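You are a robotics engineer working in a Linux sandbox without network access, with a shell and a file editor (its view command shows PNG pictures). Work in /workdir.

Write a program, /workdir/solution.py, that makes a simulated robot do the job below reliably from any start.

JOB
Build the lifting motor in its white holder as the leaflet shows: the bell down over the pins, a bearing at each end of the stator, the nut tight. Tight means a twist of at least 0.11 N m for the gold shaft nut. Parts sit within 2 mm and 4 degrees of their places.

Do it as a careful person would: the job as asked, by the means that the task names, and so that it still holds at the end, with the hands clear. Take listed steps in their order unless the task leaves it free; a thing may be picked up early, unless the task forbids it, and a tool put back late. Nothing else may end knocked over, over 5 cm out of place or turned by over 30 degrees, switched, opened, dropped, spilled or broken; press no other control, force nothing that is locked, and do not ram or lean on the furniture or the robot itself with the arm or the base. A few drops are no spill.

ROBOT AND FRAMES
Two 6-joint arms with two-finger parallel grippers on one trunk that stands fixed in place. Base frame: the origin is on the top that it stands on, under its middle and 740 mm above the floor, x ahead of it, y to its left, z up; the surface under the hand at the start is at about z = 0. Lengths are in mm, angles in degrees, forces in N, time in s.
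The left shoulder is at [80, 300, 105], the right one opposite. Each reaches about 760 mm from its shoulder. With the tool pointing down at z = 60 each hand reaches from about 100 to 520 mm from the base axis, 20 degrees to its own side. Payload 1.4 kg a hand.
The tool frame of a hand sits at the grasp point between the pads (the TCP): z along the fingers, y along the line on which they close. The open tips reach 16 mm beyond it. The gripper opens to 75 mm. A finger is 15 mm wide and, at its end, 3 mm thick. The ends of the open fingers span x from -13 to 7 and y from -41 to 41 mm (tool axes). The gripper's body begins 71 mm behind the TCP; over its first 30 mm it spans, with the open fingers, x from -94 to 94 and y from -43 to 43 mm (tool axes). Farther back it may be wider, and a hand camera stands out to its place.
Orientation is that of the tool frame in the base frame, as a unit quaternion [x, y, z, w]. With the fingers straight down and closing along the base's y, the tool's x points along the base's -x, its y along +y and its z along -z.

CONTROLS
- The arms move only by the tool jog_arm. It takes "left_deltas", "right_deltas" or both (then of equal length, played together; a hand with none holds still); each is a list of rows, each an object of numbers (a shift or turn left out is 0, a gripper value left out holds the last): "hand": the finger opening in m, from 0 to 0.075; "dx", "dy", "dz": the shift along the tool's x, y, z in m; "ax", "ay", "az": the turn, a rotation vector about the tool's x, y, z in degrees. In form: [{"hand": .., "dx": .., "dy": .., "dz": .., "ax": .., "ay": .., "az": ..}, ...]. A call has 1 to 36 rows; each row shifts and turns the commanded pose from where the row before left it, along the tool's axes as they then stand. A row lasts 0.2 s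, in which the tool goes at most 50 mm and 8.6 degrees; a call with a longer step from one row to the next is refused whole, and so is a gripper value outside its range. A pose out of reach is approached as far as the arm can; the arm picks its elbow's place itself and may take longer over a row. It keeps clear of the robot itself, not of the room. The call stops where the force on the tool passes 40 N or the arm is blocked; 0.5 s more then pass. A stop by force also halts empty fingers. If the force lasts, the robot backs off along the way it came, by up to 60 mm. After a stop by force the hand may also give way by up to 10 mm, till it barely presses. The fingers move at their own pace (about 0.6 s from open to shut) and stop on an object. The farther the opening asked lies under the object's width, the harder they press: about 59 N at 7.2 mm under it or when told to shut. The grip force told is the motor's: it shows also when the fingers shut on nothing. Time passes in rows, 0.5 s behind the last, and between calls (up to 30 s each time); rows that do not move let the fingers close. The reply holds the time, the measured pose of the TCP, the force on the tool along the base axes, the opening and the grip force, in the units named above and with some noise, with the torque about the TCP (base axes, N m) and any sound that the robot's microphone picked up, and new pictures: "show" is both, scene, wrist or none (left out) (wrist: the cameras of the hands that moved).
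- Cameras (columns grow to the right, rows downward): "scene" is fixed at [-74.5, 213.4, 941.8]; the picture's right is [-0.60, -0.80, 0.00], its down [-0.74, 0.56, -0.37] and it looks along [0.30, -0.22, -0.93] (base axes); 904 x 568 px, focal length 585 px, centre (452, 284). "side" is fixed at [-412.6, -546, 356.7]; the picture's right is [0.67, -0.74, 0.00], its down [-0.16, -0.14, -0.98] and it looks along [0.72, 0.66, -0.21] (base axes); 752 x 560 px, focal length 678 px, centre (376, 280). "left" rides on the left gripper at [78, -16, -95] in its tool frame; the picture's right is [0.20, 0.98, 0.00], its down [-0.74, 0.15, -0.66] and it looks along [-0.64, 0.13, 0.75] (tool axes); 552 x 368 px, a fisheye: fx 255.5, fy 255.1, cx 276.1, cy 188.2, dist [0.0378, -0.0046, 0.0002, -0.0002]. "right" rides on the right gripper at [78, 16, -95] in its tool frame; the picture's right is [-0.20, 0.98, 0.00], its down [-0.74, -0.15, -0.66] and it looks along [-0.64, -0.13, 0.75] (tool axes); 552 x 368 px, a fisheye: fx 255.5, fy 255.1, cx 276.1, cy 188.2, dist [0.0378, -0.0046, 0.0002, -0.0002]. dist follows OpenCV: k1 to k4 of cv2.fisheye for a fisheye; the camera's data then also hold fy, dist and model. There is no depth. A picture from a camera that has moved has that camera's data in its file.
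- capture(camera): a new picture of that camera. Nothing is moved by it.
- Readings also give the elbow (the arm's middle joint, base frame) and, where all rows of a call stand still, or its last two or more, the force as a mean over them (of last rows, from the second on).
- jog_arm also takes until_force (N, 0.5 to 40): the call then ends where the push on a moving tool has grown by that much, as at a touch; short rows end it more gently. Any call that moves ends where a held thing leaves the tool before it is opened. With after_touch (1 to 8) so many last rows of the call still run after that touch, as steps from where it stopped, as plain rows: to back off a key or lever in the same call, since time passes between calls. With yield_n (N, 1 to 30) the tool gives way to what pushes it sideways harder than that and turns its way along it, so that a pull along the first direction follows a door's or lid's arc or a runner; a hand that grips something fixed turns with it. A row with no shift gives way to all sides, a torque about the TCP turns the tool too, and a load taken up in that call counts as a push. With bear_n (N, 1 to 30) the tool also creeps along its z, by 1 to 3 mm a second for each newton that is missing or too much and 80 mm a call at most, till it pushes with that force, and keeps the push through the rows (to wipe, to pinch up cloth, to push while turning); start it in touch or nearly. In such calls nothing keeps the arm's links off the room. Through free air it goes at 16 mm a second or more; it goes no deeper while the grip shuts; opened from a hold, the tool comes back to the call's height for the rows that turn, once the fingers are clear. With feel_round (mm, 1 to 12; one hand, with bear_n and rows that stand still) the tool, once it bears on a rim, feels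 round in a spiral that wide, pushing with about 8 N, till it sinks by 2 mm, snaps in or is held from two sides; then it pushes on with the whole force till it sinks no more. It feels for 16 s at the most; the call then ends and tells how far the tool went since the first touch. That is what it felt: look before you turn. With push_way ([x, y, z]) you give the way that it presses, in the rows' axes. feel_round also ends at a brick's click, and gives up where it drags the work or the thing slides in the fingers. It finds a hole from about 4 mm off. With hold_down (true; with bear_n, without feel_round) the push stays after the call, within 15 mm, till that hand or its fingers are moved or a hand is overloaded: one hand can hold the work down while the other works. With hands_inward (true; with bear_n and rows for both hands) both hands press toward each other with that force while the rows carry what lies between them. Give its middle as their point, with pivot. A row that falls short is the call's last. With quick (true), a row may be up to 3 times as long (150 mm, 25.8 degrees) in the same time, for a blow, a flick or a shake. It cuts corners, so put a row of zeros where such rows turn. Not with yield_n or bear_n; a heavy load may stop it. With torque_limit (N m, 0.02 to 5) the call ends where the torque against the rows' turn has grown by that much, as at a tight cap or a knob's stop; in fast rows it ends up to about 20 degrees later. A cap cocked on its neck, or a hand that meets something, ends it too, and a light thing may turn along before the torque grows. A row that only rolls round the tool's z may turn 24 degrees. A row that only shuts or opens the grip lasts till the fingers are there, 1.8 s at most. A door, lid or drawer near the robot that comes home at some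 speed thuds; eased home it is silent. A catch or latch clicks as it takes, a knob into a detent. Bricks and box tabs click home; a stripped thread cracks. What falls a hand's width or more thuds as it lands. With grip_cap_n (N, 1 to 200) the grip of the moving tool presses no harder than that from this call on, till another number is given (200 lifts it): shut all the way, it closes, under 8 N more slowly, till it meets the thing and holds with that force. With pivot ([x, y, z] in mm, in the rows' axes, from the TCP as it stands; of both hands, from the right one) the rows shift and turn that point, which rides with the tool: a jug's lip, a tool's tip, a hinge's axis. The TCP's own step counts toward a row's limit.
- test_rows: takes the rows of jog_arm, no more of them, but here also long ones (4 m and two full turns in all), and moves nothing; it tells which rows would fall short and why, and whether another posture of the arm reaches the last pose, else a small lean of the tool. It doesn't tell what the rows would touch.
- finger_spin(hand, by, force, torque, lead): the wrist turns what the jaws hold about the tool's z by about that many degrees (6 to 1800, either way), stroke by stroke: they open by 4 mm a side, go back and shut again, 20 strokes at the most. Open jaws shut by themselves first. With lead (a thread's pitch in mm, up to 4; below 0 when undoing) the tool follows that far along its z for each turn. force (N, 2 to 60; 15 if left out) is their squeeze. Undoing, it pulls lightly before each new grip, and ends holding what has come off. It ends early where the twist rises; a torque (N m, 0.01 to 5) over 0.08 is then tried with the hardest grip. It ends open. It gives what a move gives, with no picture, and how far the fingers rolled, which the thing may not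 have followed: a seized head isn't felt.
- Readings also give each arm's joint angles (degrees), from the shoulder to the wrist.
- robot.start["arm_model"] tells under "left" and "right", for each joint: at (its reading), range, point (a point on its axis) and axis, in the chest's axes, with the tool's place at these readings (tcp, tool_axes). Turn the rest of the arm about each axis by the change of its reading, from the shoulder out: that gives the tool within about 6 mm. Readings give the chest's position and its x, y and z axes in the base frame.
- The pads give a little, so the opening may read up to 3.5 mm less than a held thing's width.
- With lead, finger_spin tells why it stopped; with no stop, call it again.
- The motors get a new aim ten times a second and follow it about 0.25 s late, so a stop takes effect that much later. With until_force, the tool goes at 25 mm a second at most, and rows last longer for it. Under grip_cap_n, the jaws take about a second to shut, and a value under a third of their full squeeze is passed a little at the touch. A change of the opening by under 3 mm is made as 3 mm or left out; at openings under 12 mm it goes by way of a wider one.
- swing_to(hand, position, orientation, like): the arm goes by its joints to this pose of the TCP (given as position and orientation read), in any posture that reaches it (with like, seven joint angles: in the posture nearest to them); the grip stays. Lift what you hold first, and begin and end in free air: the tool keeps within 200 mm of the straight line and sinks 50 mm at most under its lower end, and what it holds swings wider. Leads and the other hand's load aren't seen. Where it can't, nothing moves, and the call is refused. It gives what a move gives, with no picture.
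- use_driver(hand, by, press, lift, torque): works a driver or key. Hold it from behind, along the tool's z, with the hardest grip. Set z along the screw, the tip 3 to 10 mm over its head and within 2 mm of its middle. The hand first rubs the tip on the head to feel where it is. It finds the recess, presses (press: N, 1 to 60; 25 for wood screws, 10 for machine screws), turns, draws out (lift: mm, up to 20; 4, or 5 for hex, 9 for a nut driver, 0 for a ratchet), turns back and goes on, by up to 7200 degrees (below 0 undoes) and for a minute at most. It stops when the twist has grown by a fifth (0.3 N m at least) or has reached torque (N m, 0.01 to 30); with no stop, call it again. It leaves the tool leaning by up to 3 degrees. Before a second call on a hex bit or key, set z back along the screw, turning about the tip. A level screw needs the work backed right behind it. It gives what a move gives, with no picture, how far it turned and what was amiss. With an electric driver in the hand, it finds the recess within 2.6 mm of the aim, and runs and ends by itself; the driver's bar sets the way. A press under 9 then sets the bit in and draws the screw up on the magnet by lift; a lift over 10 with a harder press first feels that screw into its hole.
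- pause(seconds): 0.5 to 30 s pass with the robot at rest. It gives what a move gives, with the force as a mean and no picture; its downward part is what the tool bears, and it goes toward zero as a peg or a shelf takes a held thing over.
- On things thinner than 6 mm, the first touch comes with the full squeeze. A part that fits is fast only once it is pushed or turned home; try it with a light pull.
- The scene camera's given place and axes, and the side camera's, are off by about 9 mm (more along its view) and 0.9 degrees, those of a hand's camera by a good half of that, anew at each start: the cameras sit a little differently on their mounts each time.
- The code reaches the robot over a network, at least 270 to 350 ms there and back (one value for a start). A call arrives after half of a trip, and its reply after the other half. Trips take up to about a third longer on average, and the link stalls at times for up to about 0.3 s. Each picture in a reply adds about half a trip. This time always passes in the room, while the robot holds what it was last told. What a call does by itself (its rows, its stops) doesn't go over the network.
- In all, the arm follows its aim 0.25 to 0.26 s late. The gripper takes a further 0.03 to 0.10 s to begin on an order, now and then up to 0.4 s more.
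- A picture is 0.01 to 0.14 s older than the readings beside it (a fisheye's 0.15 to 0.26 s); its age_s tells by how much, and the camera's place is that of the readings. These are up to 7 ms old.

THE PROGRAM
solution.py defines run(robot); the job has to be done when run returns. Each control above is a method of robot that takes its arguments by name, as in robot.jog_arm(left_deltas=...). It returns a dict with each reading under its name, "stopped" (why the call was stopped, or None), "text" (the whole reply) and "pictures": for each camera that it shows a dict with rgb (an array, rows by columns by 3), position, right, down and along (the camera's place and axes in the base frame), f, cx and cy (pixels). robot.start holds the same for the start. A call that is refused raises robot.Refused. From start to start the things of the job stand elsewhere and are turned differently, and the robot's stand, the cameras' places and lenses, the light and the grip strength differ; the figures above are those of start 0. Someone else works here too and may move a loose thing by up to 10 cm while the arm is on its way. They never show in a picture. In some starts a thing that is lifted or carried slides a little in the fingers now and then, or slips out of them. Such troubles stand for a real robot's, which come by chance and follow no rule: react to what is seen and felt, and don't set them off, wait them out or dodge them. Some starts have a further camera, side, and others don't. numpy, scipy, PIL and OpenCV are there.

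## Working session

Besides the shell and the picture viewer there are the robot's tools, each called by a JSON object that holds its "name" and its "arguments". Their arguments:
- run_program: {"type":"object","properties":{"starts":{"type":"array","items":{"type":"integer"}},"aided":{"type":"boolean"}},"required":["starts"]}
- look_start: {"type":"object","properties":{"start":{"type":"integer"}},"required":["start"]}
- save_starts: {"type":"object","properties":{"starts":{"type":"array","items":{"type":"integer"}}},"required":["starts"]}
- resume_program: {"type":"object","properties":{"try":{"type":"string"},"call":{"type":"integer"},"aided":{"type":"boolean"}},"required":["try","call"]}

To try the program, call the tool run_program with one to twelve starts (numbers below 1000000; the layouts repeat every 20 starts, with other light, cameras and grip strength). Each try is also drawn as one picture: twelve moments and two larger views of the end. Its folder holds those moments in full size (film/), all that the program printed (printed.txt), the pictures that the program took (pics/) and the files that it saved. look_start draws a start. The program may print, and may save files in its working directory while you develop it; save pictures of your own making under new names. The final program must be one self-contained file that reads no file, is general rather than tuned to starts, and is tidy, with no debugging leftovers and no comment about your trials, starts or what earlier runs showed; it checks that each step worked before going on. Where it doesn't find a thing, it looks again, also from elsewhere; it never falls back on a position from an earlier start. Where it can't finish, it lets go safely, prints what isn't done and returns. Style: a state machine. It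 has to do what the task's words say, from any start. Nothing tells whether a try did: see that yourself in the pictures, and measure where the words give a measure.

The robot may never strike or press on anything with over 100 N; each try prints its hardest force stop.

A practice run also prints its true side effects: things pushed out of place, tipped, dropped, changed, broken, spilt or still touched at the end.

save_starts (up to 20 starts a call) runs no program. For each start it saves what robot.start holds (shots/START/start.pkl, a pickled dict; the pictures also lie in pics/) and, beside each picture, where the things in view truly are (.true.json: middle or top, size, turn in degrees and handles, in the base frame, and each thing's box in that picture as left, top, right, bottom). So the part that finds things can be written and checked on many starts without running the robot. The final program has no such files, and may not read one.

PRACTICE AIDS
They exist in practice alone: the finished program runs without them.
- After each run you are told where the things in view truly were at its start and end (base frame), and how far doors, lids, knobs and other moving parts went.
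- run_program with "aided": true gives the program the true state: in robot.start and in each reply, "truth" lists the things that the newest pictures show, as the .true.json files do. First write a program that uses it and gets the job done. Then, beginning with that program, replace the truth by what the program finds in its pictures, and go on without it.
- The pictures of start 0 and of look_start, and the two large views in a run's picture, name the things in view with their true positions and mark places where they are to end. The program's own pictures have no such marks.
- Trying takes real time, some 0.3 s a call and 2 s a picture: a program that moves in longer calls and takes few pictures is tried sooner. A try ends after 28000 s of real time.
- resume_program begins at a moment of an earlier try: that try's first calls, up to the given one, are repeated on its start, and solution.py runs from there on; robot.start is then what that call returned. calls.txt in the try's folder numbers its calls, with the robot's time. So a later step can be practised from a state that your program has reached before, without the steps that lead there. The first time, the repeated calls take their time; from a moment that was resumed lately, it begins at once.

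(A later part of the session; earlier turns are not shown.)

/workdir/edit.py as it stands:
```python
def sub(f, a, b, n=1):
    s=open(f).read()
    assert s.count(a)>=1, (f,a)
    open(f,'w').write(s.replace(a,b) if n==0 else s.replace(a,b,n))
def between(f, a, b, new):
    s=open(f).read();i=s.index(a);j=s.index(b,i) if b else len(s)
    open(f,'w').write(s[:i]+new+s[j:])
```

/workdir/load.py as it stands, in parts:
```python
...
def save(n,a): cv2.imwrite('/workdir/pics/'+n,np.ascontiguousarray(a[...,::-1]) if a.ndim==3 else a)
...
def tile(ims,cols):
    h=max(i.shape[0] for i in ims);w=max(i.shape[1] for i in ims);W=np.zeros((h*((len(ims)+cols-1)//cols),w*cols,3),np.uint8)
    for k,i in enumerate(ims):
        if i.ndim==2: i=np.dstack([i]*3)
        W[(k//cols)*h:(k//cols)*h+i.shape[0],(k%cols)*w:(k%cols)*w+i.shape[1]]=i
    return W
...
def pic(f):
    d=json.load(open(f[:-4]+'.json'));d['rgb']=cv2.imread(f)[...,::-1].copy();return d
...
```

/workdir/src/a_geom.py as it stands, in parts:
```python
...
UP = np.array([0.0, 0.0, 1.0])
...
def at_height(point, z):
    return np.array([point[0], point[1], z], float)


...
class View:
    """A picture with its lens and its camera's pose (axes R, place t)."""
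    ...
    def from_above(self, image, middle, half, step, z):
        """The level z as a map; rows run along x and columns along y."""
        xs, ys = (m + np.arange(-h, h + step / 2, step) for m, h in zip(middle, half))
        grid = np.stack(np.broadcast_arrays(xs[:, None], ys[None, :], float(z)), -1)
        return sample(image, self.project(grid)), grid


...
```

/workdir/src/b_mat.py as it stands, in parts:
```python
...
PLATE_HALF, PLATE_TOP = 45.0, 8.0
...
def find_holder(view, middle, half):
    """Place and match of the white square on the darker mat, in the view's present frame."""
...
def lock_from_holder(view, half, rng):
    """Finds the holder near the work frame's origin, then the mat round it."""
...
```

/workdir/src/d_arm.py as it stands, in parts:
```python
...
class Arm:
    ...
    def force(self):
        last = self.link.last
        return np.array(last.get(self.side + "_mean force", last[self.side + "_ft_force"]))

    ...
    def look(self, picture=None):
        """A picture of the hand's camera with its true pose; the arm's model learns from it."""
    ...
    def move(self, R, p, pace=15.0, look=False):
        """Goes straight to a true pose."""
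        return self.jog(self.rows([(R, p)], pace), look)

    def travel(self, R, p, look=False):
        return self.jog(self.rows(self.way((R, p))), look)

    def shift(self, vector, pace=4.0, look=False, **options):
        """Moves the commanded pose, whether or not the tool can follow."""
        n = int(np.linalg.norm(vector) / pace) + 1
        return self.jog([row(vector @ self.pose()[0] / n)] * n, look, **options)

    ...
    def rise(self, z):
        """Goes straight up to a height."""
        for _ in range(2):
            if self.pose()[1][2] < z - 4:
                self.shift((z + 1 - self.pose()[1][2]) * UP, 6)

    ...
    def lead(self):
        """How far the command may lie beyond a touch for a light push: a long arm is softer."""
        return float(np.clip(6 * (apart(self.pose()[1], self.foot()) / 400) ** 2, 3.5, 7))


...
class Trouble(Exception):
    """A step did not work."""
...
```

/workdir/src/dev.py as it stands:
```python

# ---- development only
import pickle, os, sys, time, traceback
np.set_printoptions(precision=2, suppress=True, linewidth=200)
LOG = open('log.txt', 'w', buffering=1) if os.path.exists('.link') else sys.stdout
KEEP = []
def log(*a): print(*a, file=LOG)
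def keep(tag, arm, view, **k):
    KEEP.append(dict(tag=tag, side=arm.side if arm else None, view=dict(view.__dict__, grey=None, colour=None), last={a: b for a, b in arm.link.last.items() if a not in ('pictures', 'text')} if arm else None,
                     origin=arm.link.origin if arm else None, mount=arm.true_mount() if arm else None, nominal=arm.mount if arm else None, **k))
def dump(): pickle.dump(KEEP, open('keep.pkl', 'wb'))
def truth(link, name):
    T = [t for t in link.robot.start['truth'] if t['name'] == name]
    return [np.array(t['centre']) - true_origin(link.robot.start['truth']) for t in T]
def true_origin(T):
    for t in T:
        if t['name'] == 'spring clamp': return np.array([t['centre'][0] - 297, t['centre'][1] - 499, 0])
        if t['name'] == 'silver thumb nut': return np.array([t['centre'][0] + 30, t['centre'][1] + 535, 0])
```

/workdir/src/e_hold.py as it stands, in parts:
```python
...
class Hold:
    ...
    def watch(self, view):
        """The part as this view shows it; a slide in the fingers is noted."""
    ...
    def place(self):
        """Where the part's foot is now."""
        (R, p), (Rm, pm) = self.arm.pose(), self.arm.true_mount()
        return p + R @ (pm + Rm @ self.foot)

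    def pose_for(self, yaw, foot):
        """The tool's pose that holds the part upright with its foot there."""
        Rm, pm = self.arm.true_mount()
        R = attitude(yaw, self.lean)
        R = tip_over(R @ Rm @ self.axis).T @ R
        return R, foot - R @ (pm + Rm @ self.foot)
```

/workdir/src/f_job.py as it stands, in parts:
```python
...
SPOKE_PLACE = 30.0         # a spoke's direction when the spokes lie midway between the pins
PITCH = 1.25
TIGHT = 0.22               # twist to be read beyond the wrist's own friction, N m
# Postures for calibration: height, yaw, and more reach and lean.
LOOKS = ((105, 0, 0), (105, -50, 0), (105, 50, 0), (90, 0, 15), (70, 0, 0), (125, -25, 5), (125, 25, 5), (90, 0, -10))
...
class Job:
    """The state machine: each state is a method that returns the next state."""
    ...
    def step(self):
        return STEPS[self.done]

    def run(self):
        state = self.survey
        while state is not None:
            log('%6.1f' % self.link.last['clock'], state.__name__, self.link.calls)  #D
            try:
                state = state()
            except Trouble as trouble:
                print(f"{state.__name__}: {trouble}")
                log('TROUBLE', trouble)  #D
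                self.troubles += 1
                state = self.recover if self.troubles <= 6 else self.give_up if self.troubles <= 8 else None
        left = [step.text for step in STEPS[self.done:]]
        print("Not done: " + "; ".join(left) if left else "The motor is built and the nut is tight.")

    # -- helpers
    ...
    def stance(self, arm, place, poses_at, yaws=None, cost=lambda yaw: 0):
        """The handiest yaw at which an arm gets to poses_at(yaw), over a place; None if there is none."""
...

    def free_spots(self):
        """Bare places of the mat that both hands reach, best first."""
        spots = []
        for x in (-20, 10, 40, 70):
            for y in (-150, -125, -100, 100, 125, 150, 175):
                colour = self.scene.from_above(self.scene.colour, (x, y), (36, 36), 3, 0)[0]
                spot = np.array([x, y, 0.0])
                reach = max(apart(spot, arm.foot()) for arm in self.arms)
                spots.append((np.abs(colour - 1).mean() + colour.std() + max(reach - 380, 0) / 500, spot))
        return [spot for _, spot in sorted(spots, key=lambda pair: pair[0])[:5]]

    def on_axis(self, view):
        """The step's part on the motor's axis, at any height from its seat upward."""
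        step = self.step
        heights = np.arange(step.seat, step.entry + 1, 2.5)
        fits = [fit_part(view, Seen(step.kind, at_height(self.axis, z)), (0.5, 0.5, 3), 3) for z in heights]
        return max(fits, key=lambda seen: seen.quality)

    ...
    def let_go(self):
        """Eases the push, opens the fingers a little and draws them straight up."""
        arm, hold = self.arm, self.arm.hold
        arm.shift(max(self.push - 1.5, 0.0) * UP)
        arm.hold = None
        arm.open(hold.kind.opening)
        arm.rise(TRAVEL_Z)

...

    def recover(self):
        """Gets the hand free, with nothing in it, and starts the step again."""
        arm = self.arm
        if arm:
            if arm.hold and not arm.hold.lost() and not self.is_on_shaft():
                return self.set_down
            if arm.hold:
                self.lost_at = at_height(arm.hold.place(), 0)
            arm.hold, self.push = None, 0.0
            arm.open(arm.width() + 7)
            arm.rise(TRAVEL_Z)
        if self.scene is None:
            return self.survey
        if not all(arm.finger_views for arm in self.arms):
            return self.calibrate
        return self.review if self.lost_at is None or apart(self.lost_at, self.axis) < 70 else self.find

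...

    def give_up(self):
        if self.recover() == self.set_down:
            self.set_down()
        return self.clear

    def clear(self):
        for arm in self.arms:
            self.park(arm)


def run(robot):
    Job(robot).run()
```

```bash
cd /workdir && cat exp_small.py; cat tr.py; cat show.py; cat load.py; cat edit.py; grep -c SLID runs/019*/log.txt; python3 tr.py '019*' 6 3 | cut -c1-220 | head -150
```

```text
# experiment: carry the small parts to and fro
_plan = Job.plan
N = [0]
def plan(self):
    self.astray_was, self.astray = self.astray, True
    state = _plan(self)
    self.astray = self.astray_was
    return state
Job.plan = plan
_sd = Job.set_down
def set_down(self):
    s = _sd(self)
    N[0] += 1
    self.done = [4, 1][N[0] % 2]
    return s if N[0] < 8 else self.clear
Job.set_down = set_down
_cal = Job.calibrate
def calibrate(self):
    self.done = 4
    return _cal(self)
Job.calibrate = calibrate
import sys,re,glob
for f in sorted(glob.glob(f'runs/{sys.argv[1]}/log.txt')):
    L=[re.sub(r'\s+',' ',l) for l in open(f).read().split('\n') if ('lock' not in l and 'settle' not in l) or 'TROUBLE' in l]
    b,a=int(sys.argv[2]),int(sys.argv[3]);pat=sys.argv[4] if len(sys.argv)>4 else 'TROUBLE'
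    for i,l in enumerate(L):
        if re.search(pat,l): print('==',f);print('\n'.join(x[:170] for x in L[max(i-b,0):i+a]))
from load import *
# show.py run scale cols idx/tags...
K=kept(sys.argv[1]);sc=float(sys.argv[2]);ims=[]
for i,k in enumerate(K):
    if k['tag'] in sys.argv[4:] or str(i) in sys.argv[4:]:
        a=cv2.resize(np.ascontiguousarray(k['view'].rgb[90:330,140:440]),None,fx=sc,fy=sc,interpolation=cv2.INTER_CUBIC);cv2.putText(a,f"{i} {k['tag']}",(3,14),0,.5,(255,255,0),1,cv2.LINE_AA);ims.append(a)
save('m.png',tile(ims,int(sys.argv[3])))
import glob
for _f in sorted(glob.glob('/workdir/src/[a-y]_*.py'))+['/workdir/src/dev.py']:
    exec(compile(open(_f).read(),_f,'exec'))
import json
def save(n,a): cv2.imwrite('/workdir/pics/'+n,np.ascontiguousarray(a[...,::-1]) if a.ndim==3 else a)
def kept(run):
    K=pickle.load(open(glob.glob(f'/workdir/runs/{run}/keep.pkl')[0],'rb'))
    for k in K:
        v=View.__new__(View);v.__dict__.update(k['view']);v.grey=np.log(v.rgb.astype(np.float32).mean(2)+8);k['view']=v
        v.colour=(v.rgb/140).astype(np.float32)
        if run.startswith('004') and k['tag']!='scene': v.t=v.t-[.3,1.4,0];v.tool=(v.tool[0],v.tool[1]-[.3,1.4,0])
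        R,t=v.R,v.t;lock_on_mat(v,(2,));v.R,v.t=R,t
    return K
def tile(ims,cols):
    h=max(i.shape[0] for i in ims);w=max(i.shape[1] for i in ims);W=np.zeros((h*((len(ims)+cols-1)//cols),w*cols,3),np.uint8)
    for k,i in enumerate(ims):
        if i.ndim==2: i=np.dstack([i]*3)
        W[(k//cols)*h:(k//cols)*h+i.shape[0],(k%cols)*w:(k%cols)*w+i.shape[1]]=i
    return W
def zoom(v,mid,half,sc,curves=(),label=None,gamma=1,img=None):
    u0,v0=mid[0]-half,mid[1]-half;M=np.array([[sc,0,-u0*sc],[0,sc,-v0*sc]],float)
    a=cv2.warpAffine(v.rgb if img is None else img,M,(int(2*half*sc),)*2,flags=cv2.INTER_CUBIC)
    if gamma!=1: a=(255*(a/255.)**gamma).astype(np.uint8)
    cols=[(0,255,0),(0,255,255),(255,0,255),(255,255,0),(255,255,255)]
    for i,c in enumerate(curves):
        for p in (np.reshape(c,(-1,2))-[u0,v0])*sc: cv2.circle(a,(int(p[0]*16),int(p[1]*16)),12,cols[i%5],-1,cv2.LINE_AA,4)
    if label: cv2.putText(a,str(label),(3,14),0,.5,(255,255,0),1,cv2.LINE_AA)
    return a
def circ(c,r,n=40,R=np.eye(3)):
    a=np.linspace(0,2*np.pi,n,endpoint=False);return np.asarray(c,float)+np.c_[r*np.cos(a),r*np.sin(a),0*a]@R.T
def scenes():
    out=[]
    for d,T,p in pickle.load(open('/workdir/scenes.pkl','rb')):
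        v=View.__new__(View);v.__dict__.update(d);out.append((v,T,p))
    return out
def pic(f):
    d=json.load(open(f[:-4]+'.json'));d['rgb']=cv2.imread(f)[...,::-1].copy();return d
def calib_sets(pattern):
    for d in sorted(glob.glob('/workdir/runs/'+pattern)):
        sc=sorted(glob.glob(d+'/pics/*scene.png'))
        if len(sc)<3: continue
        v=View(pic(sc[1]));o,_=find_holder(v,(250,0),(150,250));n=int(sc[2].split('/')[-1][:3])
        for side in ('left','right'):
            for f in sorted(glob.glob(d+f'/pics/*{side}.png'))[1:6]:
                if int(f.split('/')[-1][:3])<n: yield d.split('/')[-1],f,o
_L={}
def leaflet_of(run):
    if run not in _L:
        v=View(pic(sorted(glob.glob(f'/workdir/runs/{run}/pics/*scene.png'))[1]));o,_=find_holder(v,(250,0),(150,250));v.t=v.t-o
        assert lock_from_holder(v,(10,10),np.random.default_rng(0)) is not None
        _L[run]=Leaflet(v)
    return _L[run]
View.hidden=np.False_
class FakeRobot:
    def __init__(s,n): s.start=pickle.load(open(f'/workdir/shots/{n}/start.pkl','rb'))
def fake_arm(n,k):
    L=Link(FakeRobot(n));a=Arm(L,k['side']);L.last=k['last'];L.origin=k['origin'];return a
def sub(f, a, b, n=1):
    s=open(f).read()
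    assert s.count(a)>=1, (f,a)
    open(f,'w').write(s.replace(a,b) if n==0 else s.replace(a,b,n))
def between(f, a, b, new):
    s=open(f).read();i=s.index(a);j=s.index(b,i) if b else len(s)
    open(f,'w').write(s[:i]+new+s[j:])
runs/019_start0/log.txt:1
runs/019_start29/log.txt:0
runs/019_start4/log.txt:3
runs/019_start9/log.txt:0
== runs/019_start0/log.txt
 416.8 lift 261
 watch [-21.82 175.3 10.59] [ 0.23 -0.26] still 0.05 0.92 slid [ 0.05 -0.05 -0.07] -0.2 0.92 [ 0.33 0.25 -1.76] 20.1
 watch [-23.06 171.8 62.97] [ 0.25 -0.31] still 0.07 0.93 slid [-0.04 -0.01 0.12] -0.3 0.93 [-0.07 1.21 -1.66] 20.1
 422.7 set_down 263
 watch [-19.77 99.95 67.33] [-0.12 0.27] still 0.05 0.87 slid [-0.21 0. 0.27] -1.2 0.90 [-0.98 1.71 -0.93] 20.1
 watch [-19.89 100.58 13.73] [0.05 0.08] still 0.04 0.95 slid [ 0.09 0. -0.09] -0.4 0.93 [-0.46 0.9 0.58] 20.1
TROUBLE the left hand bears on something
 439.2 recover 277
 439.2 set_down 277
== runs/019_start0/log.txt
 watch [-19.89 100.58 13.73] [0.05 0.08] still 0.04 0.95 slid [ 0.09 0. -0.09] -0.4 0.93 [-0.46 0.9 0.58] 20.1
TROUBLE the left hand bears on something
 439.2 recover 277
 439.2 set_down 277
 watch [-21.78 96.83 68.4 ] [0.29 0.47] still 0.06 0.90 slid [-0.15 0.03 0.1 ] -1.1 0.90 [ 1.27 -3.21 0.67] 20.1
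 watch [-19.1 99.03 12.27] [-0.16 0.75] still 0.05 0.90 slid [ 0.29 -0.11 -0.48] -0.5 0.90 [ 0.55 -0.77 1.02] 20.1
TROUBLE the left hand bears on something
 459.8 recover 293
 459.8 set_down 293
== runs/019_start0/log.txt
 watch [-19.1 99.03 12.27] [-0.16 0.75] still 0.05 0.90 slid [ 0.29 -0.11 -0.48] -0.5 0.90 [ 0.55 -0.77 1.02] 20.1
TROUBLE the left hand bears on something
 459.8 recover 293
 459.8 set_down 293
 watch [-20.59 97.69 69.17] [-0.24 0.32] still 0.05 0.92 slid [-0.3 0.04 0.37] -0.2 0.90 [ 1.57 -3.46 0.76] 20.1
 watch [-20.16 100.17 12.74] [-0.35 0.42] still 0.08 0.98 slid [ 0.1 0.03 -0.22] -0.4 1.00 [ 0.15 -0.61 1.42] 20.1
TROUBLE the left hand bears on something
 479.5 recover 308
 479.5 set_down 308
== runs/019_start29/log.txt
 128.7 lift 76
 watch [ 41.55 292.52 30.72] [ 0.05 -0.02] still 0.04 1.00 slid [ 0.66 -0.07 -0.92] 0.4 0.97 [-1.41 0.76 -1.26] 20.1
 watch [ 40.7 293.18 62.75] [0.07 0. ] still 0.06 0.97 slid [-0.05 0.05 0. ] -0.1 0.95 [ 0.01 -0.33 -1.67] 20.1
 134.1 set_down 78
 watch [-17.74 177.36 67.68] [-0.67 0.19] still 0.04 0.98 slid [ 0.48 -0.04 -0.67] 0.0 0.98 [-2.69 3.61 -1.66] 20.1
 watch [-19.39 173.29 13.92] [ 0.03 -0.35] still 0.03 0.89 slid [ 0.48 -0.1 -0.65] -0.0 0.90 [-0.37 1.44 0.77] 20.1
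TROUBLE the left hand bears on something
 144.4 recover 85
 144.4 set_down 85
== runs/019_start29/log.txt
 watch [-19.39 173.29 13.92] [ 0.03 -0.35] still 0.03 0.89 slid [ 0.48 -0.1 -0.65] -0.0 0.90 [-0.37 1.44 0.77] 20.1
TROUBLE the left hand bears on something
 144.4 recover 85
 144.4 set_down 85
 watch [-21.37 174.12 66.46] [0.15 0.43] still 0.13 0.97 slid [ 0.43 -0.04 -0.74] -0.3 0.97 [ 3.31 -4.03 1.22] 20.1
 watch [-21.08 175.64 16.56] [-0.2 0.8] still 0.13 0.85 slid [ 0.32 -0.05 -0.64] -0.7 0.87 [-0.91 1.05 0.41] 20.1
TROUBLE the left hand bears on something
 159.5 recover 95
 159.5 set_down 95
== runs/019_start29/log.txt
 watch [-21.08 175.64 16.56] [-0.2 0.8] still 0.13 0.85 slid [ 0.32 -0.05 -0.64] -0.7 0.87 [-0.91 1.05 0.41] 20.1
TROUBLE the left hand bears on something
 159.5 recover 95
 159.5 set_down 95
 watch [-17.97 174.46 68.74] [-0.27 0.22] still 0.14 0.87 slid [ 0.25 -0.06 -0.57] -0.8 0.90 [ 2.34 -3.43 1.34] 20.1
 watch [-19.38 175.97 11.37] [-0.38 0.36] still 0.19 0.93 slid [ 0.43 -0.01 -0.79] -0.2 0.95 [-1.1 1.31 0.57] 20.1
TROUBLE the left hand bears on something
 174.7 recover 105
 174.7 set_down 105
== runs/019_start29/log.txt
 watch [-19.38 175.97 11.37] [-0.38 0.36] still 0.19 0.93 slid [ 0.43 -0.01 -0.79] -0.2 0.95 [-1.1 1.31 0.57] 20.1
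TROUBLE the left hand bears on something
 174.7 recover 105
 174.7 set_down 105
 watch [-20.7 174.03 68.13] [0.01 0.07] still 0.19 0.90 slid [ 0.39 -0.06 -0.79] -0.1 0.90 [ 3.03 -4.21 1.6 ] 20.1
 watch [-19.8 172.74 13.51] [-0.48 0.73] still 0.20 0.92 slid [ 0.83 -0.12 -1.42] -0.5 0.95 [-0.1 0.15 0.64] 20.1
TROUBLE the left hand bears on something
 189.6 recover 115
 189.6 set_down 115
== runs/019_start29/log.txt
 watch [-19.8 172.74 13.51] [-0.48 0.73] still 0.20 0.92 slid [ 0.83 -0.12 -1.42] -0.5 0.95 [-0.1 0.15 0.64] 20.1
TROUBLE the left hand bears on something
 189.6 recover 115
 189.6 set_down 115
 watch [-18.28 175.85 68.82] [-0.1 0.25] still 0.26 0.92 slid [ 0.49 -0.11 -1.01] -0.0 0.93 [ 3.15 -3.25 1.43] 20.1
 watch [-18.01 175.22 13.09] [-0.44 0.68] still 0.23 0.89 slid [ 0.52 -0.04 -1.02] -0.4 0.89 [0.1 0.34 1.21] 20.1
TROUBLE the left hand bears on something
 204.9 recover 125
 204.9 set_down 125
== runs/019_start29/log.txt
 watch [-18.01 175.22 13.09] [-0.44 0.68] still 0.23 0.89 slid [ 0.52 -0.04 -1.02] -0.4 0.89 [0.1 0.34 1.21] 20.1
TROUBLE the left hand bears on something
 204.9 recover 125
 204.9 set_down 125
 watch [-20.3 171.85 69.87] [0.43 0.27] still 0.32 0.97 slid [-0.15 0.02 -0.25] -0.5 0.95 [ 2.16 -3.04 -0.09] 20.1
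 watch [-21.4 173.45 14.25] [-0.08 1. ] still 0.25 0.85 slid [ 0.11 -0. -0.56] -1.1 0.87 [-1.33 1.08 0.95] 20.1
TROUBLE the left hand bears on something
 218.8 recover 134
 218.8 set_down 134
== runs/019_start29/log.txt
 watch [-21.4 173.45 14.25] [-0.08 1. ] still 0.25 0.85 slid [ 0.11 -0. -0.56] -1.1 0.87 [-1.33 1.08 0.95] 20.1
TROUBLE the left hand bears on something
 218.8 recover 134
 218.8 set_down 134
 watch [-18.26 174.85 66.74] [ 0.01 -0.14] still 0.27 0.93 slid [-0.07 -0.02 -0.3 ] -0.7 0.95 [ 2.9 -3.55 1.05] 20.1
 watch [-18.17 174.93 14.34] [-0.36 0.41] still 0.31 0.90 slid [ 0.32 -0.04 -0.9 ] -0.9 0.92 [ 0.75 -0.94 0.63] 20.1
TROUBLE the left hand bears on something
 233.6 give_up 144
 watch [-19.7 172.93 68.39] [0.18 0.23] still 0.33 0.84 slid [ 0.15 -0.03 -0.72] -1.0 0.87 [ 1.97 -3.22 1.05] 20.1
== runs/019_start29/log.txt
 watch [-18.26 174.85 66.74] [ 0.01 -0.14] still 0.27 0.93 slid [-0.07 -0.02 -0.3 ] -0.7 0.95 [ 2.9 -3.55 1.05] 20.1
 watch [-18.17 174.93 14.34] [-0.36 0.41] still 0.31 0.90 slid [ 0.32 -0.04 -0.9 ] -0.9 0.92 [ 0.75 -0.94 0.63] 20.1
TROUBLE the left hand bears on something
 233.6 give_up 144
 watch [-19.7 172.93 68.39] [0.18 0.23] still 0.33 0.84 slid [ 0.15 -0.03 -0.72] -1.0 0.87 [ 1.97 -3.22 1.05] 20.1
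 watch [-19.52 172.95 12.46] [-0.11 0.64] still 0.33 0.90 slid [-0.22 0.05 -0.19] -1.4 0.92 [ 0.58 -1.82 0.81] 20.1
TROUBLE the left hand bears on something
 248.7 give_up 154
 watch [-17.82 177.05 65.64] [ 0.2 -0.48] still 0.32 0.93 slid [-0.27 0.03 -0.09] -0.7 0.93 [ 2.43 -2.61 0.5 ] 20.1
== runs/019_start29/log.txt
 watch [-19.7 172.93 68.39] [0.18 0.23] still 0.33 0.84 slid [ 0.15 -0.03 -0.72] -1.0 0.87 [ 1.97 -3.22 1.05] 20.1
 watch [-19.52 172.95 12.46] [-0.11 0.64] still 0.33 0.90 slid [-0.22 0.05 -0.19] -1.4 0.92 [ 0.58 -1.82 0.81] 20.1
TROUBLE the left hand bears on something
 248.7 give_up 154
 watch [-17.82 177.05 65.64] [ 0.2 -0.48] still 0.32 0.93 slid [-0.27 0.03 -0.09] -0.7 0.93 [ 2.43 -2.61 0.5 ] 20.1
 watch [-19.68 174.7 13.94] [-0.67 0.53] still 0.30 0.93 slid [-0.11 0. -0.28] -0.3 0.90 [ 0.77 -0.38 1.06] 20.1
TROUBLE the left hand bears on something

== runs/019_start4/log.txt
 400.5 lift 250
 watch [ 70.3 150.57 11.57] [ 0.34 -0.15] still 0.05 0.64 slid [-0.51 0.09 1.41] -3.8 0.73 [-0.3 0.68 -1.48] 25.1
 watch [ 70.34 148.96 63.79] [ 0.42 -0.2 ] still 0.00 0.73 slid [-0.31 0.08 0.77] -2.0 0.77 [-1.34 1.45 -2.12] 25.1
 406.6 set_down 252
 watch [70.35 97.73 68.78] [-0.26 0.31] still 0.06 0.64 slid [-0.27 0.08 0.21] 0.4 0.66 [-4.08 3.75 -1.98] 25.1
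 watch [69.68 98.78 14.14] [-0.34 0.4 ] still 0.05 0.59 slid [-0.69 0.04 0.86] -0.4 0.62 [-0.11 -0.37 0.73] 25.1
TROUBLE the left hand was stopped in row 1 (left hand): the force on the tool passed its limit at 40 N (the readings are from after the stop); the commanded pose is now t
 428.4 recover 270
 432.9 review 272
== runs/019_start9/log.txt
 163.7 lift 93
 watch [ 10. 124.95 10.24] [0.3 0.41] still 0.10 0.66 slid [ 0.24 0.04 -0.58] 1.0 0.71 [ 0. -0.03 -1.91] 25.8
 watch [ 11.58 129.7 62.95] [0.18 0.25] still 0.05 0.70 slid [ 0.09 0.04 -0.35] 1.1 0.73 [-0.44 -0.97 -1.16] 25.8
 169.7 set_down 95
 watch [-22.06 175.53 69.06] [-0.13 -0.12] still 0.10 0.70 slid [ 0.06 -0. -0.1 ] -0.4 0.71 [-3.25 -4.86 -2.49] 25.8
 watch [-20.7 176.57 12.52] [-0.21 -0.21] still 0.19 0.59 slid [ 0.22 -0.01 -0.57] 0.4 0.61 [-0.24 0.59 1.14] 25.8
TROUBLE the right hand bears on something
 180.1 recover 103
 180.1 set_down 103
== runs/019_start9/log.txt
 432.2 plan 264
 plan right lean 0 yaw -60.0 53.3823081460518 [-20. 150. 0.]
 432.2 approach 266
 near [(array([ 15.5, 198.5, 20. ]), 0, 1.0), (array([ 40.7, 149.2, -0. ]), 0, 1.0)] True False
 435.0 grip 267
 pre [ 37.21 148.68 -0. ] 0.0 [ 6.1 -1.89 -0.07] True
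TROUBLE the bearing is no longer between the fingers
 439.4 recover 271
 445.4 review 274
```

```bash
cd /workdir && for s in 0 29 4 9; do echo == $s; grep -B8 -m1 TROUBLE runs/019_start$s/log.txt | cut -c1-200; done; grep -B2 -A1 SLID runs/019*/log.txt | cut -c1-220; ls runs/019_start0 runs/019_start0/film
```

```text
== 0
        settle [-0.42  0.58 -3.43] [0.13 0.05 0.23] [ 58.4  21.1 103.   57.6  92.4   3.8] [ 1.1 -0.2  7.9]
        settle [-0.29  0.58 -3.2 ] [0.07 0.19 0.22] [ 58.6  21.1 103.1  57.5  92.6   4. ] [0.8 0.7 9.8]
        settle [ 0.01  0.71 -3.16] [0.22 0.25 0.08] [ 58.6  20.8 103.4  57.2  92.5   4.1] [ 1.7 -1.2 11.2]
        settle [-0.71  0.3  -3.17] [ 0.33  0.19 -0.13] [ 58.4  20.8 103.4  57.3  92.5   4.1] [ 1.4 -1.3 11.3]
        settle [-0.19  0.47 -3.16] [ 0.28  0.34 -0.14] [ 58.5  20.9 103.4  57.3  92.6   4.2] [-0.4  2.  11.1]
        settle [ 0.03  0.69 -3.05] [ 0.28  0.33 -0.14] [ 58.6  20.9 103.4  57.3  92.6   4.2] [ 0.6  0.8 12.7]
        settle [ 0.21  0.79 -2.92] [ 0.02  0.09 -0.03] [ 58.6  21.1 103.1  57.5  92.5   4.2] [-0.9  3.6 12.3]
        settle [-0.09  0.58 -2.83] [ 0.01  0.09 -0.13] [ 58.5  21.1 103.1  57.5  92.6   4.2] [-0.9  0.5 15.6]
TROUBLE the left hand bears on something
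== 29
        lock False 247 0.81 1.0 0.4
     watch [-17.74 177.36  67.68] [-0.67  0.19] still 0.04 0.98 slid [ 0.48 -0.04 -0.67] 0.0 0.98 [-2.69  3.61 -1.66] 20.1
        lock False 208 0.88 0.3 0.1
     watch [-19.39 173.29  13.92] [ 0.03 -0.35] still 0.03 0.89 slid [ 0.48 -0.1  -0.65] -0.0 0.90 [-0.37  1.44  0.77] 20.1
        settle [ -0.62   1.81 -10.92] [-0.35 -0.03  0.06] [54.5 30.3 87.1 62.8 89.4 -2.7] [-0.37  1.44  0.77]
        settle [-1.34  1.02 -8.13] [0.49 0.55 0.05] [54.3 29.4 89.  60.8 89.3 -2.9] [ 3.7 -5.7  6.4]
        settle [-1.23  0.71 -7.24] [0.55 0.66 0.05] [54.4 29.3 89.3 60.5 89.4 -2.9] [ 0.8 -2.  10.8]
        settle [-0.05  1.54 -7.03] [0.5  0.55 0.21] [54.5 29.3 89.3 60.5 89.4 -2.8] [ 1.1 -1.8 14.1]
TROUBLE the left hand bears on something
== 4
        settle [ 0.27 -0.45 -3.48] [0.07 0.1  0.01] [41.3 40.5 71.6 69.  91.4 -0.4] [-1.1  1.2  5.5]
        settle [ 1.18  0.67 -3.3 ] [0.07 0.1  0.16] [41.4 40.5 71.6 69.  91.4 -0.3] [ 0.1 -0.3  6.9]
        settle [ 0.17 -0.36 -3.18] [0.07 0.1  0.01] [41.3 40.6 71.6 69.  91.4 -0.4] [-1.1  0.3  7.2]
        settle [ 0.26 -0.24 -3.29] [0.07 0.1  0.02] [41.3 40.5 71.6 68.9 91.4 -0.3] [ 0.  -0.2  8.2]
        settle [ 0.08 -0.19 -3.24] [-0.01 -0.11  0.01] [41.2 41.  71.  69.5 91.3 -0.4] [-3.9  1.7  8.1]
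        settle [ 0.08 -0.19 -3.04] [-0.01 -0.11  0.01] [41.2 41.  71.  69.5 91.3 -0.4] [-0.9  0.1  9.6]
        settle [ 0.17 -0.18 -3.06] [-0.12 -0.07  0.01] [41.2 40.9 71.1 69.4 91.4 -0.4] [-0.4 -1.5  9.9]
        settle [ 0.97  0.87 -3.22] [0.21 0.17 0.27] [41.4 40.4 71.8 68.8 91.4 -0.3] [ 3.4 -3.  11.3]
TROUBLE the left hand was stopped in row 1 (left hand): the force on the tool passed its limit at 40 N (the readings are from after the stop); the commanded pose is now the measured one
== 9
     watch [-22.06 175.53  69.06] [-0.13 -0.12] still 0.10 0.70 slid [ 0.06 -0.   -0.1 ] -0.4 0.71 [-3.25 -4.86 -2.49] 25.8
        lock False 211 0.91 0.8 0.2
     watch [-20.7  176.57  12.52] [-0.21 -0.21] still 0.19 0.59 slid [ 0.22 -0.01 -0.57] 0.4 0.61 [-0.24  0.59  1.14] 25.8
        settle [ 0.77 -1.49 -9.52] [-0.21  0.21 -0.05] [55.8 38.1 73.6 71.6 91.2 -6.1] [-0.24  0.59  1.14]
        settle [ 0.46 -1.48 -8.53] [-0.5   0.06 -0.06] [55.6 38.  74.  71.2 90.9 -6.2] [1.4 3.6 5.7]
        settle [ 0.29 -1.18 -8.09] [-0.55  0.14 -0.07] [55.6 37.8 74.3 70.9 90.8 -6.3] [ 2.3  5.2 10.5]
        settle [ 0.08 -0.84 -7.7 ] [-0.61  0.25 -0.06] [55.6 37.7 74.6 70.7 90.9 -6.2] [ 0.2  1.  12.3]
        settle [ 0.07 -0.87 -7.57] [-0.82  0.4  -0.07] [55.6 37.5 74.9 70.4 90.9 -6.3] [ 0.   2.6 14.8]
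TROUBLE the right hand bears on something
runs/019_start0/log.txt-   gripped [-16.7  104.34   0.03] 0.42857142857142855 25.5 [-17.04 105.32  22.14]
runs/019_start0/log.txt-     watch [-16.7  104.34   0.03] [-0.01 -0.02] still 0.15 0.41 slid [ 5.62  0.45 -6.85] 0.9 0.82 [-1.01 -2.09 -0.27] 25.5
runs/019_start0/log.txt:     SLID
runs/019_start0/log.txt- 363.5 lift 226
--
runs/019_start4/log.txt-        lock False 317 0.90 0.6 0.1
runs/019_start4/log.txt-     watch [  37.32 -103.71    9.48] [0.34 0.2 ] still 0.88 0.14 slid [1.09 0.16 2.13] -0.1 0.82 [-0.79 -0.35 -2.  ] 25.1
runs/019_start4/log.txt:     SLID
runs/019_start4/log.txt-        lock False 379 0.95 0.7 0.0
--
runs/019_start4/log.txt-        lock False 378 0.89 0.8 0.1
runs/019_start4/log.txt-     watch [76.87 96.01 63.35] [-0.17  0.1 ] still 0.15 0.39 slid [ 3.69 -0.4  -3.57] -1.2 0.48 [-4.37  4.39 -2.61] 25.1
runs/019_start4/log.txt:     SLID
runs/019_start4/log.txt- 482.0 set_down 303
--
runs/019_start4/log.txt-        lock False 177 0.85 0.7 0.3
runs/019_start4/log.txt-     watch [71.37 97.84 15.6 ] [-0.54  0.1 ] still 0.30 0.45 slid [ 0.93 -0.25 -0.85] -1.9 0.50 [ 1.12 -1.26  1.64] 25.1
runs/019_start4/log.txt:     SLID
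runs/019_start4/log.txt-        settle [ -1.48   3.17 -11.42] [1.94 0.79 0.28] [ 45.8  39.1  72.2  70.4  92.5 -36.1] [ 1.12 -1.26  1.64]
runs/019_start0:
calls.txt
film
film.png
keep.pkl
log.txt
pics
printed.txt
solution.py

runs/019_start0/film:
00_0s.png
01_28s.png
02_62s.png
03_86s.png
04_108s.png
05_152s.png
06_194s.png
07_253s.png
08_306s.png
09_360s.png
10_483s.png
11_514s.png
```

```bash
cd /workdir && cat shots/9/pics/000_scene.true.json | python3 -c "
import json,sys
d=json.load(sys.stdin)
T=d if isinstance(d,list) else d.get('things',d)
for t in T: print(t)
" | cut -c1-260; ls shots
```

```text
{'name': 'red motor bell', 'centre': [197.0, -14.0, 24.0], 'size': [58.0, 58.0, 48.0], 'yaw': 141.0, 'tilt': 0, 'foot_top_z': [0.0, 48.0], 'box': [432, 297, 472, 338]}
{'name': 'ball bearing', 'centre': [326.0, 132.0, 24.0], 'size': [22.0, 22.0, 7.0], 'yaw': -106.0, 'tilt': 0, 'foot_top_z': [20.0, 27.0], 'box': [356, 216, 371, 231]}
{'name': 'wound stator', 'centre': [223.0, -278.0, 16.0], 'size': [50.0, 50.0, 31.0], 'yaw': 103.0, 'tilt': 0, 'foot_top_z': [0.0, 31.0], 'box': [613, 301, 649, 335]}
{'name': 'ball bearing', 'centre': [298.0, 36.0, 24.0], 'size': [22.0, 22.0, 7.0], 'yaw': -106.0, 'tilt': 0, 'foot_top_z': [20.0, 27.0], 'box': [417, 240, 432, 255]}
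{'name': 'gold shaft nut', 'centre': [312.0, 84.0, 28.0], 'size': [27.0, 27.0, 16.0], 'yaw': 74.0, 'tilt': 0, 'foot_top_z': [20.0, 36.0], 'box': [384, 225, 403, 244]}
{'name': 'leaflet', 'centre': [608.0, -286.0, 133.0], 'size': [420.0, 193.0, 265.0], 'yaw': -98.0, 'tilt': 0, 'foot_top_z': [0.0, 265.0], 'box': [505, 0, 864, 144]}
{'name': 'spring clamp', 'centre': [581.0, 339.0, 13.0], 'size': [152.0, 43.0, 23.0], 'yaw': 125.0, 'tilt': 1, 'foot_top_z': [0.0, 26.0], 'handles': [[620.0, 321.0, 12.0]], 'box': [241, 43, 306, 62]}
{'name': 'bearing peg board', 'centre': [312.0, 84.0, 13.0], 'size': [150.0, 44.0, 26.0], 'yaw': -106.0, 'tilt': 0, 'foot_top_z': [0.0, 26.0], 'box': [344, 208, 446, 270]}
{'name': 'green cell', 'centre': [334.0, -561.0, 41.0], 'size': [21.0, 21.0, 70.0], 'yaw': 90.0, 'tilt': 180, 'foot_top_z': [6.0, 76.0], 'box': [820, 247, 851, 269]}
{'name': 'green cell', 'centre': [334.0, -607.0, 41.0], 'size': [21.0, 21.0, 70.0], 'yaw': 90.0, 'tilt': 0, 'foot_top_z': [6.0, 76.0], 'box': [851, 250, 884, 272]}
{'name': 'wooden cell rack', 'centre': [334.0, -630.0, 15.0], 'size': [180.0, 44.0, 30.0], 'yaw': -90.0, 'tilt': 0, 'foot_top_z': [0.0, 30.0], 'box': [804, 246, 904, 288]}
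{'name': 'green cell', 'centre': [334.0, -653.0, 41.0], 'size': [21.0, 21.0, 70.0], 'yaw': 90.0, 'tilt': 0, 'foot_top_z': [6.0, 76.0], 'box': [882, 254, 904, 275]}
{'name': 'green cell', 'centre': [334.0, -699.0, 41.0], 'size': [21.0, 21.0, 70.0], 'yaw': 90.0, 'tilt': 180, 'foot_top_z': [6.0, 76.0]}
{'name': 'silver thumb nut', 'centre': [254.0, -695.0, 8.0], 'size': [25.0, 25.0, 16.0], 'yaw': 90.0, 'tilt': 0, 'foot_top_z': [0.0, 16.0]}
0
1
10
11
12
13
14
15
16
17
18
19
2
3
4
5
6
7
8
9
```

```bash
cd /workdir && cat > spots.py <<'E'
from load import *
ims=[]
rng=np.random.default_rng(0)
for d in sorted(glob.glob('runs/018*'))[:6]+sorted(glob.glob('runs/019*')):
    sc=sorted(glob.glob(d+'/pics/*scene.png'))
    v=View(pic(sc[-1] if '019' in d else sc[2]));o,_=find_holder(v,(250,0),(150,250));v.t=v.t-o
    if lock_from_holder(v,(10,10),rng) is None: print('no',d);continue
    top,grid=v.from_above(v.colour,(40,20),(130,280),2,0)
    smooth=cv2.medianBlur((np.clip(top,0,2)*120).astype(np.uint8),5).astype(np.float32)/120
    tint=np.abs(smooth/smooth.mean(-1,keepdims=True)-1).max(-1)
    dev=np.abs(np.log(smooth.mean(-1)+1e-3))
    ims+= [(np.clip(top,0,2)*120).astype(np.uint8)[::-1,::-1],np.dstack([np.clip(tint*800,0,255),np.clip(dev*500,0,255),0*dev]).astype(np.uint8)[::-1,::-1]]
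save('m.png',cv2.resize(tile(ims,4),None,fx=1.4,fy=1.4))
E
python3 spots.py
```

```text
(no output)
```

View /workdir/pics/m.png

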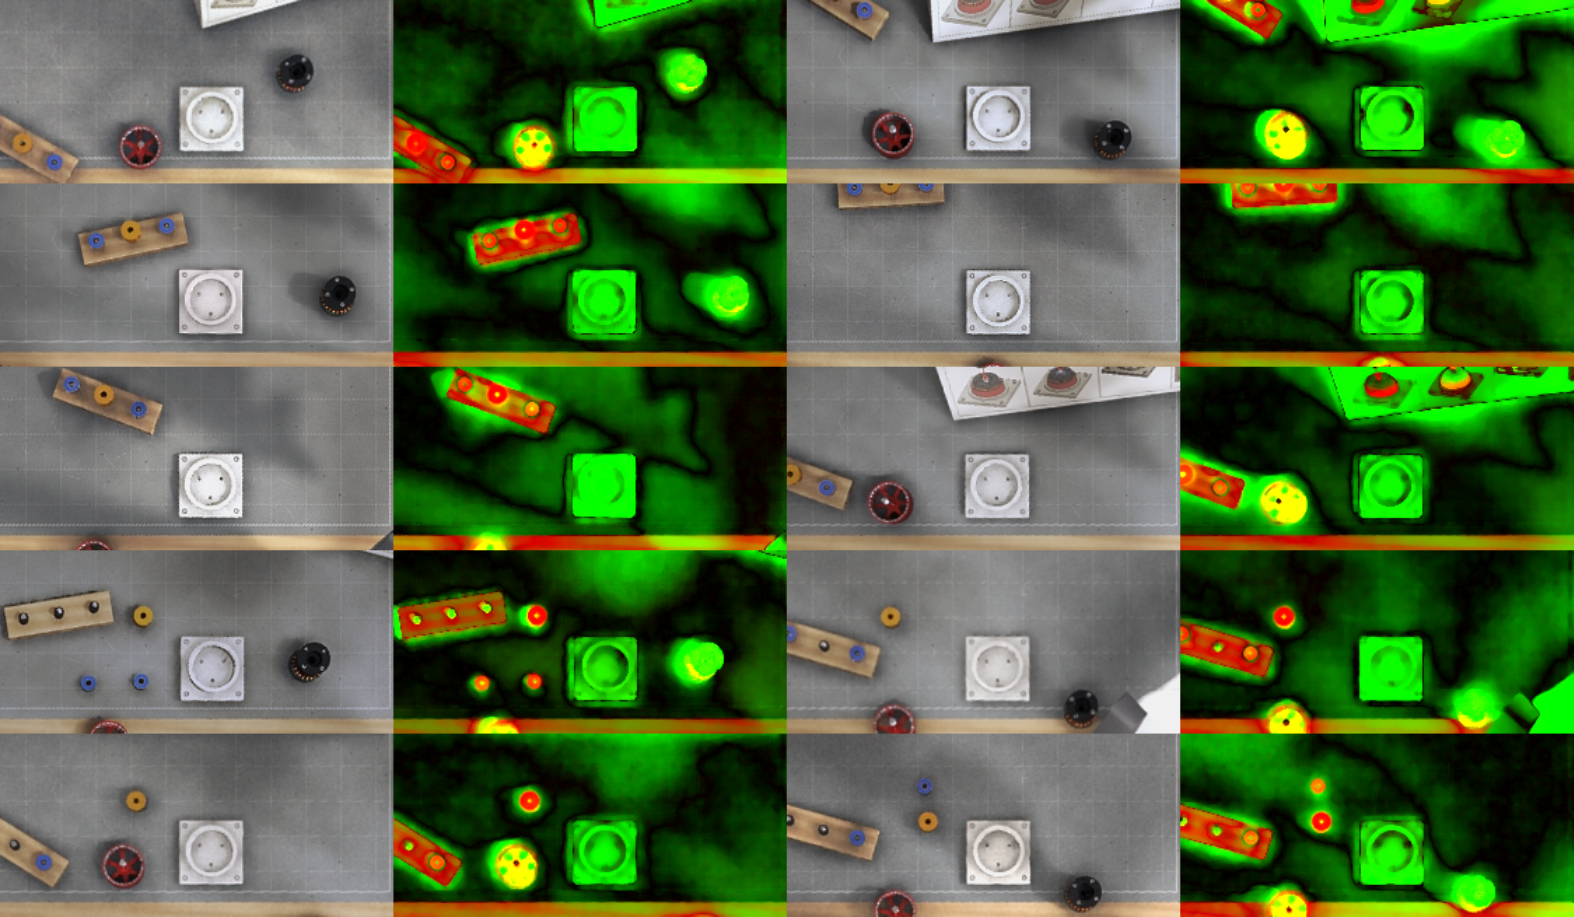

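```bash
cd /workdir && cat > e1.py <<'E'
from edit import *
f='src/f_job.py'
between(f,'    def free_spots(self):','    def on_axis(self','''    def free_spots(self):
        """Bare places of the mat, first those that have room round them and that both hands reach."""
        colour, grid = self.scene.from_above(self.scene.colour, (40, 30), (110, 270), 2, 0)
        colour = cv2.medianBlur(colour, 5) + 0.01
        shade = colour.mean(-1)
        bare = (np.abs(colour / shade[..., None] - 1).max(-1) < 0.12) & (shade > 0.5) & (shade < 1.4)
        bare &= np.abs(grid).max(-1) > PLATE_HALF
        room = 2 * cv2.distanceTransform(np.pad(bare, 1).astype(np.uint8), cv2.DIST_L2, 5)[1:-1, 1:-1]
        reach = np.max([np.linalg.norm(grid - arm.foot(), axis=-1) for arm in self.arms], 0)
        cost = 6 * np.clip(58 - room, 0, None) + np.clip(reach - 380, 0, None) + np.linalg.norm(grid, axis=-1) / 10
        spots = []
        while len(spots) < 5:
            spots.append(grid.reshape(-1, 3)[cost.argmin()])
            cost[np.linalg.norm(grid - spots[-1], axis=-1) < 35] = np.inf
        return spots

''')
between(f,'    def set_down(self):','    def recover(self','''    def touch_down(self):
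        """Lowers the held part till it touches; tells whether it then stands on the table."""
        arm, hold = self.arm, self.arm.hold
        reply = arm.shift(-(hold.place()[2] + arm.lead()) * UP, 3, until_force=7)
        self.push = 0.0 if reply["stopped"] else arm.lead()
        log('   touch_down', reply['stopped'], hold.place(), arm.force())  #D
        return hold.watch(arm.look()).foot[2] < 3

    def set_down(self):
        """Stands the held part on a bare place of the mat."""
        arm, hold = self.arm, self.arm.hold
        for spot in self.free_spots():
            arm.rise(hold.pose_for(0, self.step.carry * UP)[1][2])
            over = at_height(spot, self.step.carry)
            yaw = self.stance(arm, spot, lambda yaw: [hold.pose_for(yaw, p) for p in (over, spot)])
            if yaw is not None:
                hold.watch(arm.travel(*hold.pose_for(yaw, over), look=True))
                hold.watch(arm.move(*hold.pose_for(yaw, spot + 30 * UP), look=True))
                if self.touch_down():
                    self.let_go()
                    return self.find
        raise Trouble(f"there is no bare place for the {hold.kind.name}")

''')
between(f,'    def give_up(self):','    def clear(self','''    def give_up(self):
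        """Puts down what the hand holds: on a bare place, or else where it is."""
        if self.recover() == self.set_down:
            if self.troubles == MOST_TROUBLES + 1:
                self.set_down()
            else:
                self.touch_down()
                self.let_go()
        return self.clear

''')
sub(f,'''                self.troubles += 1
                state = self.recover if self.troubles <= 6 else self.give_up if self.troubles <= 8 else None
''','''                self.troubles += 1
                if self.troubles > MOST_TROUBLES + 2:
                    break
                state = self.recover if self.troubles <= MOST_TROUBLES else self.give_up
''')
sub(f,'''PITCH = 1.25
''','''PITCH = 1.25
MOST_TROUBLES = 8          # in one step, before the job is given up
''')
E
python3 e1.py && cat > spots.py <<'E'
from load import *
ims=[]
rng=np.random.default_rng(0)
class A:
    def __init__(s,y,o): s.f=np.array([80,y,0.])-o
    def foot(s): return s.f
for d in sorted(glob.glob('runs/018*'))+sorted(glob.glob('runs/019*'))+sorted(glob.glob('runs/017*'))[:4]:
    sc=sorted(glob.glob(d+'/pics/*scene.png'))
    v=View(pic(sc[-1] if '019' in d else sc[2]));o,_=find_holder(v,(250,0),(150,250));v.t=v.t-o
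    if lock_from_holder(v,(10,10),rng) is None: print('no',d);continue
    J=Job.__new__(Job);J.scene=v;J.arms=[A(300,o),A(-300,o)]
    top,grid=v.from_above(v.rgb,(40,20),(130,280),2,0)
    top=cv2.resize(top,None,fx=1.6,fy=1.6)[::-1,::-1].copy()
    for i,s in enumerate(J.free_spots()):
        c=(int((300-s[1])*.8),int((170-s[0])*.8));cv2.circle(top,c,32,(0,255,0) if i==0 else (255,255,0),1);cv2.putText(top,str(i),c,0,.5,(255,0,0),1)
    ims.append(top)
save('m.png',tile(ims,3))
E
python3 spots.py
```

```text
(no output)
```

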